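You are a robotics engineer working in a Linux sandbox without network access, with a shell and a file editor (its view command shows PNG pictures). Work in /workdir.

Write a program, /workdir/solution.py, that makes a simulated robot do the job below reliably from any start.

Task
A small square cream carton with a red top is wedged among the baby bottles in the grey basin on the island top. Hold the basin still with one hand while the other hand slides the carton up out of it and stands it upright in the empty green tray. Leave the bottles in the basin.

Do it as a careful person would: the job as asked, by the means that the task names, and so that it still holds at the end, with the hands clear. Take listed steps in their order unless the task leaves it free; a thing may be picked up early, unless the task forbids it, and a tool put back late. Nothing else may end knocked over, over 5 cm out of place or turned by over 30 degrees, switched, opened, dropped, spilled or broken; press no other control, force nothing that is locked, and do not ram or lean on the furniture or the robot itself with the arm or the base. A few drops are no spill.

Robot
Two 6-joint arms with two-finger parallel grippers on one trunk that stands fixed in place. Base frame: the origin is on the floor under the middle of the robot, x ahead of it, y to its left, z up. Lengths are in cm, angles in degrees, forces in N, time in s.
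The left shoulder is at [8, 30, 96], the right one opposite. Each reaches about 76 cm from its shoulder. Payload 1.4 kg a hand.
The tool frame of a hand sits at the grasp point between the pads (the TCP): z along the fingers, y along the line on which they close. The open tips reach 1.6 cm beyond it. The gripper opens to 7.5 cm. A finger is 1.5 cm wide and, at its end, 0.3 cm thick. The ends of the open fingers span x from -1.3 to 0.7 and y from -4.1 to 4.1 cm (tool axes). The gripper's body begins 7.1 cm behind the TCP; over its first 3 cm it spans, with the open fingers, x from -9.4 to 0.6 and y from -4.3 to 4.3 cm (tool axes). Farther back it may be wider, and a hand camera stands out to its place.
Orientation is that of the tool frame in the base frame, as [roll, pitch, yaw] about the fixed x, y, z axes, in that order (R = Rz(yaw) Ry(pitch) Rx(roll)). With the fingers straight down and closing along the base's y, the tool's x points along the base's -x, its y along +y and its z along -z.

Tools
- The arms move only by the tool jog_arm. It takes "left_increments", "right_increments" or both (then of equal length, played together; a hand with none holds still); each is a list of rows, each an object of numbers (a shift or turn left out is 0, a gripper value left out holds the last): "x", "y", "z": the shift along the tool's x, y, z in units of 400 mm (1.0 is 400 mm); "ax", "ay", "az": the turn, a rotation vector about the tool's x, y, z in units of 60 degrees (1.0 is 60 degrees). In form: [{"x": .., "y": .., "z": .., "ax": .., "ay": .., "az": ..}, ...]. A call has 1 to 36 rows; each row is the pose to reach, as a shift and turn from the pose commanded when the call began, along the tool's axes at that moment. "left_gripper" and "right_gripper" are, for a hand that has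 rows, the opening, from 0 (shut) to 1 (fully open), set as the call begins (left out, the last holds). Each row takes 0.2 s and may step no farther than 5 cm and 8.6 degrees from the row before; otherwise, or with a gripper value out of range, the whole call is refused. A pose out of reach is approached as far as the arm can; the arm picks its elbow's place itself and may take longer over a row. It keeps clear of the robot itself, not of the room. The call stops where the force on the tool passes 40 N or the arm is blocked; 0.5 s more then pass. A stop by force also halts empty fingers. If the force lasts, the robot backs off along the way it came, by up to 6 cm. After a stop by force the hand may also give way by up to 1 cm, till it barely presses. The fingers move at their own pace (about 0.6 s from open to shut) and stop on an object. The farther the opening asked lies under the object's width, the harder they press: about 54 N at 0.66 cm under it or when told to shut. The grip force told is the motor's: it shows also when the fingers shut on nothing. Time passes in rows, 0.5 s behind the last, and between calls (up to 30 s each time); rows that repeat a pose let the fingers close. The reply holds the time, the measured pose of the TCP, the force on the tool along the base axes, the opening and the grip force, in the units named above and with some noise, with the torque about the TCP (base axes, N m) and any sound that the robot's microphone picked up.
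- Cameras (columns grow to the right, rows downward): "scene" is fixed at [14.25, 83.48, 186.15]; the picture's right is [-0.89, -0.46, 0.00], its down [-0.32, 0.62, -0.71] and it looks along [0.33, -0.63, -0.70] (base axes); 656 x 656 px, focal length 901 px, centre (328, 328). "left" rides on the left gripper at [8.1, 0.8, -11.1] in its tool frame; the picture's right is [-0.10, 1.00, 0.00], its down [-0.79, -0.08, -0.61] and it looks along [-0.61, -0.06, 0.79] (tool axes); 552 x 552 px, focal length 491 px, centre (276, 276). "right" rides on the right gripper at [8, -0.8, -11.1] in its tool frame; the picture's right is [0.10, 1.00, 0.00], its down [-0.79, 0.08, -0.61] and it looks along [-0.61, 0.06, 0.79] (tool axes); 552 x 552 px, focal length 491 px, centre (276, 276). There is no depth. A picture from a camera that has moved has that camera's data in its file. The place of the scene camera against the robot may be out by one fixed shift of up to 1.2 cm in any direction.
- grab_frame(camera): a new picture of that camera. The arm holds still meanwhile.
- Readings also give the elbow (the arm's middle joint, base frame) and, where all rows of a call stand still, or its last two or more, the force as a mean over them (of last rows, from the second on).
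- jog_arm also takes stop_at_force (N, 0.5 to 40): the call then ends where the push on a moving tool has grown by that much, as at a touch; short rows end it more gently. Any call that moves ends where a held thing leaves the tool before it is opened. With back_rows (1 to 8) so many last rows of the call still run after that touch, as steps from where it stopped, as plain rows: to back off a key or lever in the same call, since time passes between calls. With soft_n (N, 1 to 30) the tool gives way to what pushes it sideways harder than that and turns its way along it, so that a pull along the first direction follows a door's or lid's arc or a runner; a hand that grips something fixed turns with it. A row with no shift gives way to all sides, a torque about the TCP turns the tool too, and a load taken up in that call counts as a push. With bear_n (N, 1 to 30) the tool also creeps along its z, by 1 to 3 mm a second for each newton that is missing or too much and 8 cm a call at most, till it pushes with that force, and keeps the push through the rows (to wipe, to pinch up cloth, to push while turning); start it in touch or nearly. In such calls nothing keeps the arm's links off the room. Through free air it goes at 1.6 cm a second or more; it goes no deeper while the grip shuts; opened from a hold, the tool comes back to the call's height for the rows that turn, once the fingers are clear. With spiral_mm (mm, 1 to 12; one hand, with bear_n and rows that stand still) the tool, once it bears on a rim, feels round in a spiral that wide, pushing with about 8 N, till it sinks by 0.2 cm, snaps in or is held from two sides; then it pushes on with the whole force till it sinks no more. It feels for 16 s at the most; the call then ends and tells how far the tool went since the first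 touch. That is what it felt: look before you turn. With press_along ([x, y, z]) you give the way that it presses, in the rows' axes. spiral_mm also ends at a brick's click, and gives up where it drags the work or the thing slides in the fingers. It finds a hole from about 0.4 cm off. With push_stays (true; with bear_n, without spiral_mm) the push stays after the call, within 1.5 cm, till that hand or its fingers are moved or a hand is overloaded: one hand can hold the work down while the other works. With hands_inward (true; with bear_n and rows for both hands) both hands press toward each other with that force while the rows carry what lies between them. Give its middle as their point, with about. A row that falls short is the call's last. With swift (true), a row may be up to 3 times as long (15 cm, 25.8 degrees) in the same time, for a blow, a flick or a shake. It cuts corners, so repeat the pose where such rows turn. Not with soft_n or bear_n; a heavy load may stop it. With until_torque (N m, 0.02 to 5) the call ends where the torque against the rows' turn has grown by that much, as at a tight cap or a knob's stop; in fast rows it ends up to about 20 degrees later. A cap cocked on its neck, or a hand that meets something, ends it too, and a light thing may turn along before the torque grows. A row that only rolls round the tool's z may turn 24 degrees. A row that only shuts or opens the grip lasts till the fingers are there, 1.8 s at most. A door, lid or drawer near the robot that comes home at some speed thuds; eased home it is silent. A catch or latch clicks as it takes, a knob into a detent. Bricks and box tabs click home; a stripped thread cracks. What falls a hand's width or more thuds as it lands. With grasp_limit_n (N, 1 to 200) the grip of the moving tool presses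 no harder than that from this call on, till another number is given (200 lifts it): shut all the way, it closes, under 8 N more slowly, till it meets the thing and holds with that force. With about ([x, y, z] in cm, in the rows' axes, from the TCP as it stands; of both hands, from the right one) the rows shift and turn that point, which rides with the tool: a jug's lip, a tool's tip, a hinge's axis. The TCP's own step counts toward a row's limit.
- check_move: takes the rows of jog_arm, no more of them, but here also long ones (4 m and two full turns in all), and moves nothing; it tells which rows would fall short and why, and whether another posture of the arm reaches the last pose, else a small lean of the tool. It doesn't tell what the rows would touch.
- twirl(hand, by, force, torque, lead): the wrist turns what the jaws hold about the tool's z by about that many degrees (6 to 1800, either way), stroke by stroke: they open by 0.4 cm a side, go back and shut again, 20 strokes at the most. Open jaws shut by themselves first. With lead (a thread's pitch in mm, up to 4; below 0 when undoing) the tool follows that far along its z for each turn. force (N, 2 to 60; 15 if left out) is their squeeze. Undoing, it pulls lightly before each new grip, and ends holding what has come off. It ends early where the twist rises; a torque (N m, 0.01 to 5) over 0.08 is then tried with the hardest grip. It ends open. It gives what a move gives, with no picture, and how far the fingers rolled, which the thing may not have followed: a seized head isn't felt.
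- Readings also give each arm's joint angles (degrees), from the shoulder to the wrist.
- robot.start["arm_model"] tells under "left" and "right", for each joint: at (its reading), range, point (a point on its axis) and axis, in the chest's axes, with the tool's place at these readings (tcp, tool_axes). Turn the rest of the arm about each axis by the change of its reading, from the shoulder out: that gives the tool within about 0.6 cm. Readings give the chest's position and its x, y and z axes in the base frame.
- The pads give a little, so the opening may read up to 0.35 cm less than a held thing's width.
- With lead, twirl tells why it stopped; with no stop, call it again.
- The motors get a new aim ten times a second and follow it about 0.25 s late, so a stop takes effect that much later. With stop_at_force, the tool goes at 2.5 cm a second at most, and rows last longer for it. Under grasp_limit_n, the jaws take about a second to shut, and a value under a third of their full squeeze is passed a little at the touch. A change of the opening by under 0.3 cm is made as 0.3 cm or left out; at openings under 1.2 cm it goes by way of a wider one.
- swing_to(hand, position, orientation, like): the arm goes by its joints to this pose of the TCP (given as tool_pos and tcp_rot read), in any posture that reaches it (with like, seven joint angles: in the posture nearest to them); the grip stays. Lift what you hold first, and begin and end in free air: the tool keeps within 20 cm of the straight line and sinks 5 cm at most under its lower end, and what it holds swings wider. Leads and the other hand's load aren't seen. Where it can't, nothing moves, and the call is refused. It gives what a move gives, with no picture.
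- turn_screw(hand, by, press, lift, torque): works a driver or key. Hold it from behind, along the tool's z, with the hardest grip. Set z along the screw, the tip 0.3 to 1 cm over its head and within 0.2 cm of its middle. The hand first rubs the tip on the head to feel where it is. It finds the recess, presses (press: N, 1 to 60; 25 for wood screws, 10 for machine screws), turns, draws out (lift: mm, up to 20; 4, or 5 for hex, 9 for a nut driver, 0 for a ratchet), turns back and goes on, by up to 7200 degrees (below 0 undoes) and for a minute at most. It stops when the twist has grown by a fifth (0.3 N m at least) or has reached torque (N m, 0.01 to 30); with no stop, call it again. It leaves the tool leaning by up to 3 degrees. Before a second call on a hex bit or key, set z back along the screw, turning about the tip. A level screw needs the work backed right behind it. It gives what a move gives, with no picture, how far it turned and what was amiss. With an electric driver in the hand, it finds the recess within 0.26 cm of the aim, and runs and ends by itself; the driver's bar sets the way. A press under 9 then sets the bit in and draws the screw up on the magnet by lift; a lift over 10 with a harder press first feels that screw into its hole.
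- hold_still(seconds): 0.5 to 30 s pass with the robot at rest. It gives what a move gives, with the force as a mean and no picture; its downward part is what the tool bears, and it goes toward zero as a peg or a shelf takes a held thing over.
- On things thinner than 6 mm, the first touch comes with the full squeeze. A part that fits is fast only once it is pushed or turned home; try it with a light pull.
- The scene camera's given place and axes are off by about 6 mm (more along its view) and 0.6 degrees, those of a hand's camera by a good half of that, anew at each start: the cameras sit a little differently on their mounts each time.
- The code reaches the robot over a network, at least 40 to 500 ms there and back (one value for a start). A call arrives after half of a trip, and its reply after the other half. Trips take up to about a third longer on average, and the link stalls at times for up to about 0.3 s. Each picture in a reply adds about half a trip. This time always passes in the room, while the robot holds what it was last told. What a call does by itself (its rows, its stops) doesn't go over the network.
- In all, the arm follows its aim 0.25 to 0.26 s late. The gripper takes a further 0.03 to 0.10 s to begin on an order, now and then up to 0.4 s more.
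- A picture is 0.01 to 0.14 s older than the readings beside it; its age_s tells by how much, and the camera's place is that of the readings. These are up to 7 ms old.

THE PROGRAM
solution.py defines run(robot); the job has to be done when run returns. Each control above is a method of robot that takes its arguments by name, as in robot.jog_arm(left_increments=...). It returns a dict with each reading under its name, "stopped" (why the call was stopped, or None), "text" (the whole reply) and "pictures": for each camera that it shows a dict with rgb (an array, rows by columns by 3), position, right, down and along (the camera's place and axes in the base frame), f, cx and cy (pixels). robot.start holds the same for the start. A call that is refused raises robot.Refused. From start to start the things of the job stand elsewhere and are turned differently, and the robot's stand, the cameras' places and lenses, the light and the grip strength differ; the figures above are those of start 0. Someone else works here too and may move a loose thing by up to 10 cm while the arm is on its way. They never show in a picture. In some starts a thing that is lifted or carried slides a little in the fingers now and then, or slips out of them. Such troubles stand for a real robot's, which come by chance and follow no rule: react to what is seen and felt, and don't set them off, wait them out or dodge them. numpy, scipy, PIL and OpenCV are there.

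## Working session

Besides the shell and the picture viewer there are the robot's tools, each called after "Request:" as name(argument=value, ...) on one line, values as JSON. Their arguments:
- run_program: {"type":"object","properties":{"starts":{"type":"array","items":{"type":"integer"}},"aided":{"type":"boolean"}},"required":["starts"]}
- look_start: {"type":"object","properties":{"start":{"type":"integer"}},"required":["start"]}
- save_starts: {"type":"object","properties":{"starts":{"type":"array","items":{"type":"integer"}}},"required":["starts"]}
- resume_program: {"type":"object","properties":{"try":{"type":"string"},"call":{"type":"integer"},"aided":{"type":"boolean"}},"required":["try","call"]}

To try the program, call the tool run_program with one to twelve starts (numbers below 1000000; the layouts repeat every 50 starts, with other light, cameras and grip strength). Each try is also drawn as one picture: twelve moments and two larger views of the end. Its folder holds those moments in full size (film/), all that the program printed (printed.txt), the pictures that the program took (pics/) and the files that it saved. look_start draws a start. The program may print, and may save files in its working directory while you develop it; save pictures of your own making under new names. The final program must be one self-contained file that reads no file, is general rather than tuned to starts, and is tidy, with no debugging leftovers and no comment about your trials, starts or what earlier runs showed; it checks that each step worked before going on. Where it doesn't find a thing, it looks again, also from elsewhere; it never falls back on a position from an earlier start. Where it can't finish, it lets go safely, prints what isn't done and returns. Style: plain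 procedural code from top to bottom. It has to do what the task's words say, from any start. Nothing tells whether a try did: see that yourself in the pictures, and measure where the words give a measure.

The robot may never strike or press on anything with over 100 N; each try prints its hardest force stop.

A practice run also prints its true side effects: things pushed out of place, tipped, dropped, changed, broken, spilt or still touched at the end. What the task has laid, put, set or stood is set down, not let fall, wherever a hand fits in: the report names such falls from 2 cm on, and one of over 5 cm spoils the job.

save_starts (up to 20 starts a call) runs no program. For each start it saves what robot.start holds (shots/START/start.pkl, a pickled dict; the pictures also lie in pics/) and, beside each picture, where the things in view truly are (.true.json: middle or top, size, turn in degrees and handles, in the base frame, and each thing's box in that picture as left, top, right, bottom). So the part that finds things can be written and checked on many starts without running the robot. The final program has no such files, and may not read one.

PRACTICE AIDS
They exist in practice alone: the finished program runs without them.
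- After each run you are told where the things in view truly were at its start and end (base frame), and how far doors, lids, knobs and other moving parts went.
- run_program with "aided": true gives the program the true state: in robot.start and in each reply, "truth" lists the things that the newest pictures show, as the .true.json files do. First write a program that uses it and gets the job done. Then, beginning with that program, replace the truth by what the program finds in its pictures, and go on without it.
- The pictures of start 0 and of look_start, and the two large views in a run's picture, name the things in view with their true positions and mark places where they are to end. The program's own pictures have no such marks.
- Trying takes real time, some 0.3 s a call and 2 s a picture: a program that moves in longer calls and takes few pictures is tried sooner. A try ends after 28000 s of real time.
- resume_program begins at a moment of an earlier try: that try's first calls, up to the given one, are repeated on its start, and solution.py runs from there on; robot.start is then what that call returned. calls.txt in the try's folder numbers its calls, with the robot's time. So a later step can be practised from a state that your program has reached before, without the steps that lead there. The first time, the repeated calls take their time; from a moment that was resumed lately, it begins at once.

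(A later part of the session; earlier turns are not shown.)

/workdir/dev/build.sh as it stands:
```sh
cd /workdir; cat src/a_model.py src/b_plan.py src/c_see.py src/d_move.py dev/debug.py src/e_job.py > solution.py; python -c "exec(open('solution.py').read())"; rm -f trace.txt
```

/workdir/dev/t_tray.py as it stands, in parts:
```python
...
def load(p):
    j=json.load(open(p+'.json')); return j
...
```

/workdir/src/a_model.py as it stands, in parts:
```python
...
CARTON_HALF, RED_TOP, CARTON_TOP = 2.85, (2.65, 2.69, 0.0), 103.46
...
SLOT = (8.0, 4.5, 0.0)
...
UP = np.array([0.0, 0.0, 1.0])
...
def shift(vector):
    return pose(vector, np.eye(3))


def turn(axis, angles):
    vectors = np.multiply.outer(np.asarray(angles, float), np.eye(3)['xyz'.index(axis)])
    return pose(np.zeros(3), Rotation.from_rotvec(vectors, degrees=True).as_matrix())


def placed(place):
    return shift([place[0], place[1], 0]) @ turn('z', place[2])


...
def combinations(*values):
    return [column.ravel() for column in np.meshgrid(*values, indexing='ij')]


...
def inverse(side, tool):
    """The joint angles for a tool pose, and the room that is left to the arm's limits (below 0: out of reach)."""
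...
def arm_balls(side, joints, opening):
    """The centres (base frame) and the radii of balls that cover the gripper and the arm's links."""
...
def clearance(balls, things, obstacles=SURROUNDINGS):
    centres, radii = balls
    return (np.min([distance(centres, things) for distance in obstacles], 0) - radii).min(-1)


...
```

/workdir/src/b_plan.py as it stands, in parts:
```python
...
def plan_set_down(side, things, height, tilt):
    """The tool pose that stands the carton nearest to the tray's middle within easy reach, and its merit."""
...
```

Request:
run_program(starts=[24,25,29,9], aided=true)

```text
start 24: the program ran to its end; ended at 99 s after 44 calls; force stops 0; side effects: none; picture: runs/014_start24/film.png
truly, at the start (base frame, cm): bottle basin middle [52.6, 7.5, 97.1], turned -135.0 degrees; light cream carton middle [50.1, -1.3, 97.9], turned 135.0 degrees; tablet tray top [67.5, -15.8, 90.9], turned 69.0 degrees; baby bottle middle [55.0, 17.3, 99.4], turned 135.0 degrees; tablet tray middle [67.5, -15.8, 93.0], turned 69.0 degrees; baby bottle middle [49.4, 12.4, 98.8], turned -165.0 degrees; lid middle [50.1, -1.3, 104.4], turned 135.0 degrees; bottle teat ring middle [55.0, 17.3, 108.8], turned 135.0 degrees; bottle cover middle [55.2, 9.5, 93.6], turned 135.0 degrees; baby bottle middle [43.8, 4.3, 100.0], turned -105.0 degrees; collapsible tub middle [52.6, 7.5, 93.0], turned -135.0 degrees; bottle teat ring middle [56.1, 2.3, 94.0], turned 135.0 degrees; bottle teat ring middle [50.8, 5.3, 94.0], turned 135.0 degrees; baby bottle middle [61.2, 8.2, 96.8], turned -45.0 degrees
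truly, at the end (base frame, cm): bottle basin middle [52.8, 7.3, 97.1], turned -134.0 degrees; light cream carton middle [67.6, -17.0, 97.5], turned 102.0 degrees; tablet tray top [67.5, -15.8, 90.9], turned 69.0 degrees; bottle teat ring middle [55.1, 17.1, 108.8], turned 136.0 degrees; baby bottle middle [49.5, 12.3, 98.8], turned -164.0 degrees
The carton stands upright in the tray.

start 25: the program ran to its end; ended at 104 s after 41 calls; force stops 0; side effects: none; picture: runs/014_start25/film.png
truly, at the start (base frame, cm): bottle basin middle [52.8, 14.4, 97.1], turned -135.0 degrees; light cream carton middle [50.3, 5.6, 97.9], turned 135.0 degrees; tablet tray top [69.6, -13.7, 90.9], turned 133.0 degrees; baby bottle middle [55.2, 24.2, 99.4], turned 135.0 degrees; baby bottle middle [49.5, 19.4, 98.8], turned -165.0 degrees; bottle cover middle [55.3, 16.4, 93.6], turned 135.0 degrees; collapsible tub middle [52.8, 14.4, 93.0], turned -135.0 degrees; bottle teat ring middle [55.2, 24.2, 108.8], turned 135.0 degrees; bottle teat ring middle [51.0, 12.2, 94.0], turned 135.0 degrees; baby bottle middle [43.9, 11.2, 100.0], turned -105.0 degrees; tablet tray middle [69.6, -13.7, 93.0], turned 133.0 degrees; baby bottle middle [61.4, 15.1, 96.8], turned -45.0 degrees; bottle teat ring middle [56.3, 9.2, 94.0], turned 135.0 degrees; lid middle [50.3, 5.6, 104.4], turned 135.0 degrees
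truly, at the end (base frame, cm): bottle basin middle [53.0, 14.2, 97.1], turned -134.0 degrees; light cream carton middle [67.6, -12.4, 97.5], turned 104.0 degrees; tablet tray top [69.6, -13.7, 90.9], turned 133.0 degrees; bottle teat ring middle [55.3, 24.0, 108.8], turned 136.0 degrees; baby bottle middle [49.7, 19.2, 98.8], turned -165.0 degrees; baby bottle middle [44.1, 11.1, 100.0], turned -105.0 degrees; baby bottle middle [55.3, 24.0, 99.4], turned 136.0 degrees
The carton stands upright in the tray.

start 29: the program ran to its end; ended at 99 s after 43 calls; force stops 0; side effects: none; picture: runs/014_start29/film.png
truly, at the start (base frame, cm): bottle basin middle [54.7, 22.2, 97.1], turned -135.0 degrees; light cream carton middle [52.3, 13.4, 97.9], turned 135.0 degrees; tablet tray top [59.3, -12.1, 90.9], turned 47.0 degrees; tablet tray middle [59.3, -12.1, 93.0], turned 47.0 degrees; baby bottle middle [51.5, 27.2, 98.8], turned -165.0 degrees; baby bottle middle [45.9, 19.0, 100.0], turned -105.0 degrees; bottle teat ring middle [53.0, 20.0, 94.0], turned 135.0 degrees; collapsible tub middle [54.7, 22.2, 93.0], turned -135.0 degrees; baby bottle middle [57.1, 32.0, 99.4], turned 135.0 degrees; bottle cover middle [57.3, 24.2, 93.6], turned 135.0 degrees; bottle teat ring middle [57.1, 32.0, 108.8], turned 135.0 degrees; bottle teat ring middle [58.3, 17.0, 94.0], turned 135.0 degrees; lid middle [52.3, 13.4, 104.4], turned 135.0 degrees; baby bottle middle [63.4, 22.9, 96.8], turned -45.0 degrees
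truly, at the end (base frame, cm): bottle basin middle [54.8, 22.1, 97.1], turned -135.0 degrees; light cream carton middle [60.0, -11.7, 97.5], turned 109.0 degrees; tablet tray top [59.3, -12.1, 90.9], turned 47.0 degrees; baby bottle middle [51.5, 27.1, 98.8], turned -165.0 degrees; baby bottle middle [45.9, 19.0, 100.0], turned -106.0 degrees; bottle teat ring middle [57.1, 31.9, 108.8], turned 135.0 degrees; baby bottle middle [57.1, 31.9, 99.4], turned 135.0 degrees; bottle teat ring middle [53.0, 20.0, 94.0], turned 135.0 degrees
The carton stands upright in the tray.

start 9: the program ran to its end; ended at 94 s after 41 calls; force stops 0; side effects: none; picture: runs/014_start9/film.png
truly, at the start (base frame, cm): bottle basin middle [56.1, 16.5, 97.1], turned -135.0 degrees; light cream carton middle [53.7, 7.7, 97.9], turned 135.0 degrees; tablet tray top [64.1, -18.1, 90.9], turned 7.0 degrees; baby bottle middle [47.3, 13.4, 100.0], turned -105.0 degrees; baby bottle middle [52.9, 21.5, 98.8], turned -165.0 degrees; tablet tray middle [64.1, -18.1, 93.0], turned 7.0 degrees; bottle teat ring middle [54.4, 14.4, 94.0], turned 135.0 degrees; collapsible tub middle [56.1, 16.5, 93.0], turned -135.0 degrees; baby bottle middle [58.5, 26.3, 99.4], turned 135.0 degrees; bottle cover middle [58.7, 18.5, 93.6], turned 135.0 degrees; bottle teat ring middle [58.5, 26.3, 108.8], turned 135.0 degrees; bottle teat ring middle [59.7, 11.3, 94.0], turned 135.0 degrees; lid middle [53.7, 7.7, 104.4], turned 135.0 degrees; baby bottle middle [64.8, 17.3, 96.8], turned -45.0 degrees
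truly, at the end (base frame, cm): bottle basin middle [56.5, 16.3, 97.1], turned -135.0 degrees; light cream carton middle [65.0, -18.2, 97.5], turned 102.0 degrees; tablet tray top [64.1, -18.1, 90.9], turned 8.0 degrees; baby bottle middle [53.2, 21.2, 98.8], turned -165.0 degrees; bottle teat ring middle [58.8, 26.0, 108.8], turned 135.0 degrees; baby bottle middle [47.6, 13.1, 100.0], turned -105.0 degrees; baby bottle middle [58.8, 26.0, 99.4], turned 135.0 degrees
The carton stands upright in the tray.
```

```bash
cd /workdir && for k in 24 25 29 9; do echo == $k; grep ^grip runs/014_start$k/trace.txt; sed -n '/limit_n=18/,/^down/p' runs/014_start$k/trace.txt | sed 's/bot \[[^]]*\] [-0-9]* 0//; s/tab \[.*//; s/dq \[[^]]*\]//; s/lag \[[^]]*\]//' | grep -E "^t[0-9]|truth" | cut -c1-130| head -16; done
```

```text
== 24
grip [ 50.52  -1.87 101.26] 46.27529596965968 11.504098935831884 0.20290292688601008
t60.5 r 3 limit_n=18.00 gripper=0.00 at [ 50.8  -2.1 101.4] err [ 0.3 -0.1  0.1]   Fz 2.4 w 5.4 11.0  
   truth scene  lid [50.1, -1.1, 104.5] 136 2 
t62.8 r 6 at [ 51.1  -2.1 102.6] err [-0.  -0.   0.2]   Fz -7.6 w 5.38 10.2  
t65.1 r 8 at [ 51.4  -2.4 108.8] err [-0.   0.   0.6]   Fz -6.8 w 5.35 15.0  
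t67.3 r 7 at [ 51.5  -2.4 112.6] err [0.1 0.  0.2]   Fz -6.8 w 5.35 15.0  
t69.4 r 7 at [ 51.4  -2.5 115.4] err [-0.  -0.1 -0. ]   Fz -7.9 w 5.35 15.0  
   truth scene  lid [50.5, -1.2, 118.3] 136 1 
t72.7 r 11 at [ 61.7 -16.1 117. ] err [-0.4  0.2 -0.5]   Fz -2.4 w 5.32 13.7  
t75.4 r 10 at [ 65.  -18.7 109.6] err [ 0.1 -0.1  0.6]   Fz -1.6 w 5.32 13.2  
   truth scene  lid [64.7, -17.9, 112.0] 102 1 
t78.0 r 8 at [ 67.8 -17.9 102.6] err [-0.  -0.3 -0.4]   Fz -5.1 w 5.32 14.3  
t79.6 r 4 at [ 68.4 -17.5 101.8] err [0.4 0.1 1.1]   Fz -2.1 w 5.32 13.5  
t81.9 r 8 at [ 68.5 -17.5 101.7] err [0.5 0.  1. ]   Fz -1.3 w 5.32 13.2  
== 25
grip [ 51.03   5.32 101.26] 44.41420345960307 8.050252684778258 -0.02386862924598465
t61.3 r 3 limit_n=18.00 gripper=0.00 at [ 51.    5.4 101.1] err [-0.1  0.1 -0.2]   Fz 0.4 w 5.35 15.2  
   truth scene  lid [50.6, 5.3, 104.4] 135 0 
t63.8 r 6 at [ 51.3   5.3 102. ] err [-0.   0.1 -0.1]   Fz -5.9 w 5.35 14.9  
t66.0 r 7 at [ 51.4   4.9 107.5] err [0.2 0.1 0.4]   Fz -5.0 w 5.35 15.1  
t68.2 r 7 at [ 50.4   4.7 111.4] err [ 0.2 -0.1 -0.4]   Fz -3.6 w 5.35 14.9  
t70.4 r 7 at [ 49.7   4.2 116.1] err [-0.5 -0.2  1.1]   Fz -7.5 w 5.35 14.9  
   truth scene  lid [49.0, 4.3, 118.9] 135 3 
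t73.7 r 10 at [ 59.9  -9.4 117.2] err [-0.3 -0.1 -0.1]   Fz -5.2 w 5.35 14.7  
t76.5 r 10 at [ 66.2 -12.9 109. ] err [ 0.2 -0.   0.4]   Fz -0.9 w 5.35 14.7  
   truth scene  lid [65.4, -13.1, 111.4] 104 7 
t80.4 r 13 at [ 68.2 -12.3 102.2] err [ 0.2  0.1 -0.5]   Fz -5.3 w 5.35 14.2  
t82.0 r 4 at [ 68.3 -12.3 101.6] err [0.6 0.  1.2]   Fz 2.6 w 5.35 14.6  
t84.3 r 8 at [ 68.1 -12.3 101.4] err [0.4 0.  1. ]   Fz -2.1 w 5.35 14.3  
== 29
grip [ 51.91  13.5  101.26] 45.343945520805164 2.86432972085845 0.12131177874754373
t58.7 r 3 limit_n=18.00 gripper=0.00 at [ 52.3  13.3 101.2] err [ 0.3 -0.2 -0.2]   Fz -0.8 w 5.35 14.6  
   truth scene  lid [52.3, 13.4, 104.4] 136 0 
t61.1 r 6 at [ 52.5  13.3 102.2] err [0.2 0.  0. ]   Fz 0.3 w 5.35 14.5  
t63.3 r 7 at [ 52.1  12.3 105.6] err [ 0.   0.2 -1. ]   Fz -4.4 w 5.35 14.2  
t65.4 r 7 at [ 50.5  10.9 112.4] err [-0.1 -0.2 -0. ]   Fz -5.0 w 5.35 14.2  
t67.4 r 6 at [ 49.7  10.7 116.8] err [-0.4 -0.4  1.6]   Fz -8.1 w 5.35 14.6  
   truth scene  lid [49.1, 10.5, 119.9] 136 11 
t71.0 r 12 at [ 58.   -7.9 116.6] err [ 0.2  0.3 -0.4]   Fz -2.2 w 5.35 14.3  
t74.1 r 11 at [ 59.8 -11.8 109.2] err [ 0.  -0.   0.4]   Fz -3.4 w 5.35 14.5  
   truth scene  lid [59.8, -11.8, 112.4] 109 1 
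t77.4 r 11 at [ 60.  -11.8 102.2] err [ 0.1 -0.1 -0.6]   Fz -2.0 w 5.35 14.9  
t79.5 r 7 at [ 60.  -11.7 100.8] err [0.1 0.  0.3]   Fz -1.1 w 5.35 14.3  
t81.8 r 8 at [ 60.  -11.8 100.7] err [ 0.1 -0.1  0.2]   Fz 0.4 w 5.35 13.9  
== 9
grip [ 52.1    6.42 101.26] 45.165447822534105 6.71370388141689 0.20213744320608074
t54.1 r 3 limit_n=18.00 gripper=0.00 at [ 52.1   6.6 101.1] err [-0.1  0.2 -0.2]   Fz 1.9 w 5.34 14.2  
   truth scene  lid [54.0, 7.4, 104.4] 135 0 
t56.3 r 6 at [ 52.5   6.5 102.4] err [ 0.  -0.   0.4]   Fz -5.4 w 5.34 14.3  
t58.6 r 8 at [ 52.6   6.2 107.8] err [-0.1 -0.1  0.5]   Fz -7.3 w 5.34 14.5  
t60.6 r 7 at [ 51.2   5.8 111.3] err [ 0.5  0.  -1. ]   Fz 0.8 w 5.34 14.9  
t62.7 r 7 at [ 50.3   5.4 116.1] err [-0.4 -0.3  1. ]   Fz -7.6 w 5.34 15.0  
   truth scene  lid [51.8, 6.0, 119.4] 136 6 
t66.0 r 11 at [ 58.5 -11.6 116.5] err [ 0.1  0.4 -0.8]   Fz -0.2 w 5.34 14.2  
t68.8 r 11 at [ 62.4 -18.5 109.8] err [0.  0.2 1.1]   Fz -3.2 w 5.34 13.8  
   truth scene  lid [64.5, -18.1, 113.2] 102 2 
t72.3 r 12 at [ 62.5 -18.8 101.2] err [ 0.2 -0.1 -1.5]   Fz -1.2 w 5.34 14.1  
t74.4 r 7 at [ 62.5 -18.8 100.8] err [ 0.1 -0.1  0.4]   Fz -1.4 w 5.34 14.5  
t76.7 r 8 at [ 62.6 -18.7 100.5] err [ 0.2 -0.   0.1]   Fz -1.9 w 5.34 14.2  
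```

```bash
cd /workdir && export OMP_NUM_THREADS=1 && sh dev/build.sh && cat > dev/t_body.py <<'E'
import json,pickle,sys
exec(open('src/a_model.py').read()+open('src/b_plan.py').read())
np.set_printoptions(precision=1,suppress=True,linewidth=200)
def truth(k):
    t=json.load(open(f'shots/{k}/pics/000_scene.true.json'))['things']
    b=[x for x in t if x['name']=='bottle basin'][0]; tr=[x for x in t if x['name']=='tablet tray'][0]
    B=placed([*b['centre'][:2],b['yaw']]); T=placed([*(tr.get('top') or tr['centre'])[:2],tr['yaw']])
    return dict(basin=B,tray=T,carton=B@placed(SLOT)),b
if __name__=='__main__':
  for k in map(int,sys.argv[1:]):
    things,b=truth(k); o=[k,int(b['yaw'])]
    for side in (1,-1):
        tilts=np.arange(35,86,5); rt=[plan_set_down(side,things,101.5,t)[1] for t in tilts]
        for depth in (2,3):
            face,mis,tilt,ahead=combinations([0,90,180,270],[-4,0,4],np.arange(35,86,2.5),[0,1,2])
            G=things['carton']@shift((CARTON_TOP-depth)*UP)@turn('z',face+mis)@shift(np.multiply.outer(ahead,[1,0,0]))@turn('y',180-tilt)@shift([-0.7,0,-1.6])
            q,sp=inverse(side,G); bl=arm_balls(side,q,7.3)
            r1=clearance(bl,things,(to_basin,)); r2=clearance(bl,things,(to_bottles,to_tray,to_island)); tr=np.interp(tilt,tilts,rt)
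            m=np.minimum(np.minimum(r1,r2)-1,0)*2+1.5*np.minimum(sp-1.5,0)+0.5*tr-0.01*abs(mis)-0.02*abs(ahead-1)
            i=m.argmax()
            if m[i]>-4: o.append(f'| s{side} d{depth} m{m[i]:.1f} t{tilt[i]:.0f} a{ahead[i]} rim{r1[i]:.1f} bot{r2[i]:.1f} sp{sp[i]:.1f} tr{tr[i]:.1f}')
    print(*o)
E
python dev/t_body.py 0 14 33 4 7 13 30 5 1 3 19 28 2 6 8 18 22 25 29 39
```

```text
0 180 | s1 d2 m-0.0 t62 a0 rim1.0 bot1.2 sp8.4 tr-0.0 | s1 d3 m-1.1 t55 a0 rim0.7 bot0.9 sp5.4 tr-1.1
14 180 | s1 d2 m-1.2 t72 a2 rim0.6 bot0.7 sp8.9 tr-0.6 | s1 d3 m-1.5 t75 a0 rim0.3 bot1.3 sp12.3 tr-0.0
33 180 | s1 d2 m-0.8 t70 a2 rim0.7 bot0.7 sp7.7 tr0.0 | s1 d3 m-1.3 t72 a0 rim0.4 bot1.2 sp11.1 tr0.0
4 180 | s1 d2 m-0.0 t60 a0 rim1.3 bot1.1 sp13.7 tr0.0 | s1 d3 m-1.1 t55 a0 rim0.7 bot0.9 sp11.6 tr-1.0 | s-1 d2 m0.0 t60 a1 rim1.2 bot4.6 sp1.8 tr0.0 | s-1 d3 m-0.6 t55 a1 rim0.7 bot4.2 sp1.6 tr0.0
7 180 | s1 d2 m-0.0 t60 a0 rim1.3 bot1.1 sp12.8 tr0.0 | s1 d3 m-0.6 t55 a0 rim0.7 bot0.9 sp10.7 tr0.0 | s-1 d2 m0.0 t60 a1 rim1.2 bot4.6 sp2.3 tr0.0 | s-1 d3 m-0.2 t52 a0 rim0.9 bot4.1 sp1.8 tr0.0
13 180 | s1 d2 m-0.0 t60 a0 rim1.3 bot1.1 sp14.1 tr0.0 | s1 d3 m-0.6 t55 a0 rim0.7 bot0.9 sp12.0 tr0.0 | s-1 d2 m0.0 t60 a1 rim1.2 bot4.3 sp1.5 tr0.0 | s-1 d3 m-0.6 t55 a0 rim0.7 bot0.9 sp3.5 tr0.0
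30 180 | s1 d2 m-0.0 t60 a0 rim1.3 bot1.1 sp14.3 tr0.0 | s1 d3 m-0.6 t55 a0 rim0.7 bot0.9 sp12.2 tr0.0 | s-1 d2 m-0.0 t62 a1 rim1.0 bot4.6 sp2.3 tr-0.0 | s-1 d3 m-0.6 t55 a0 rim0.7 bot0.9 sp3.3 tr0.0
5 -45
1 0 | s1 d2 m-1.5 t72 a2 rim0.3 bot4.2 sp1.5 tr0.0 | s1 d3 m-1.4 t78 a0 rim0.3 bot3.3 sp3.0 tr0.0
3 0 | s1 d2 m-1.7 t85 a0 rim0.5 bot0.5 sp1.5 tr-1.4 | s1 d3 m-2.1 t80 a0 rim0.1 bot-0.0 sp1.6 tr-0.0
19 0
28 0
2 -135 | s-1 d2 m-0.0 t60 a0 rim1.3 bot1.1 sp9.0 tr0.0 | s-1 d3 m-0.6 t55 a0 rim0.7 bot0.9 sp7.1 tr0.0
6 -135 | s-1 d2 m-0.4 t62 a0 rim1.0 bot1.2 sp1.5 tr-0.7 | s-1 d3 m-1.3 t72 a0 rim0.4 bot1.2 sp5.7 tr-0.0
8 -135 | s1 d2 m-2.2 t80 a0 rim0.2 bot1.4 sp2.2 tr-1.1 | s1 d3 m-2.4 t80 a0 rim0.1 bot1.4 sp2.2 tr-1.1 | s-1 d2 m-0.0 t60 a0 rim1.3 bot1.1 sp4.1 tr0.0 | s-1 d3 m-0.6 t55 a0 rim0.7 bot0.9 sp2.3 tr0.0
18 -135 | s-1 d2 m-0.0 t60 a0 rim1.3 bot1.1 sp12.9 tr0.0 | s-1 d3 m-0.6 t55 a0 rim0.7 bot0.9 sp11.0 tr0.0
22 -135 | s1 d2 m-3.0 t65 a2 rim1.1 bot0.1 sp0.8 tr-0.1 | s1 d3 m-2.6 t65 a2 rim0.7 bot-0.1 sp1.4 tr-0.1 | s-1 d2 m-0.0 t60 a0 rim1.3 bot1.1 sp14.2 tr0.0 | s-1 d3 m-0.6 t55 a0 rim0.7 bot0.9 sp12.5 tr0.0
25 -135 | s-1 d2 m-0.0 t62 a0 rim1.0 bot1.2 sp10.7 tr-0.0 | s-1 d3 m-1.2 t60 a1 rim0.5 bot0.6 sp9.2 tr-0.1
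29 -135 | s1 d2 m-0.8 t70 a2 rim0.7 bot0.7 sp3.3 tr0.0 | s1 d3 m-1.3 t72 a0 rim0.4 bot1.2 sp4.2 tr0.0 | s-1 d2 m-0.0 t60 a0 rim1.3 bot1.1 sp4.1 tr0.0 | s-1 d3 m-0.6 t55 a0 rim0.7 bot0.9 sp2.3 tr0.0
39 -135 | s-1 d2 m-0.0 t60 a0 rim1.3 bot1.1 sp14.0 tr0.0 | s-1 d3 m-0.6 t55 a0 rim0.7 bot0.9 sp12.3 tr0.0
```

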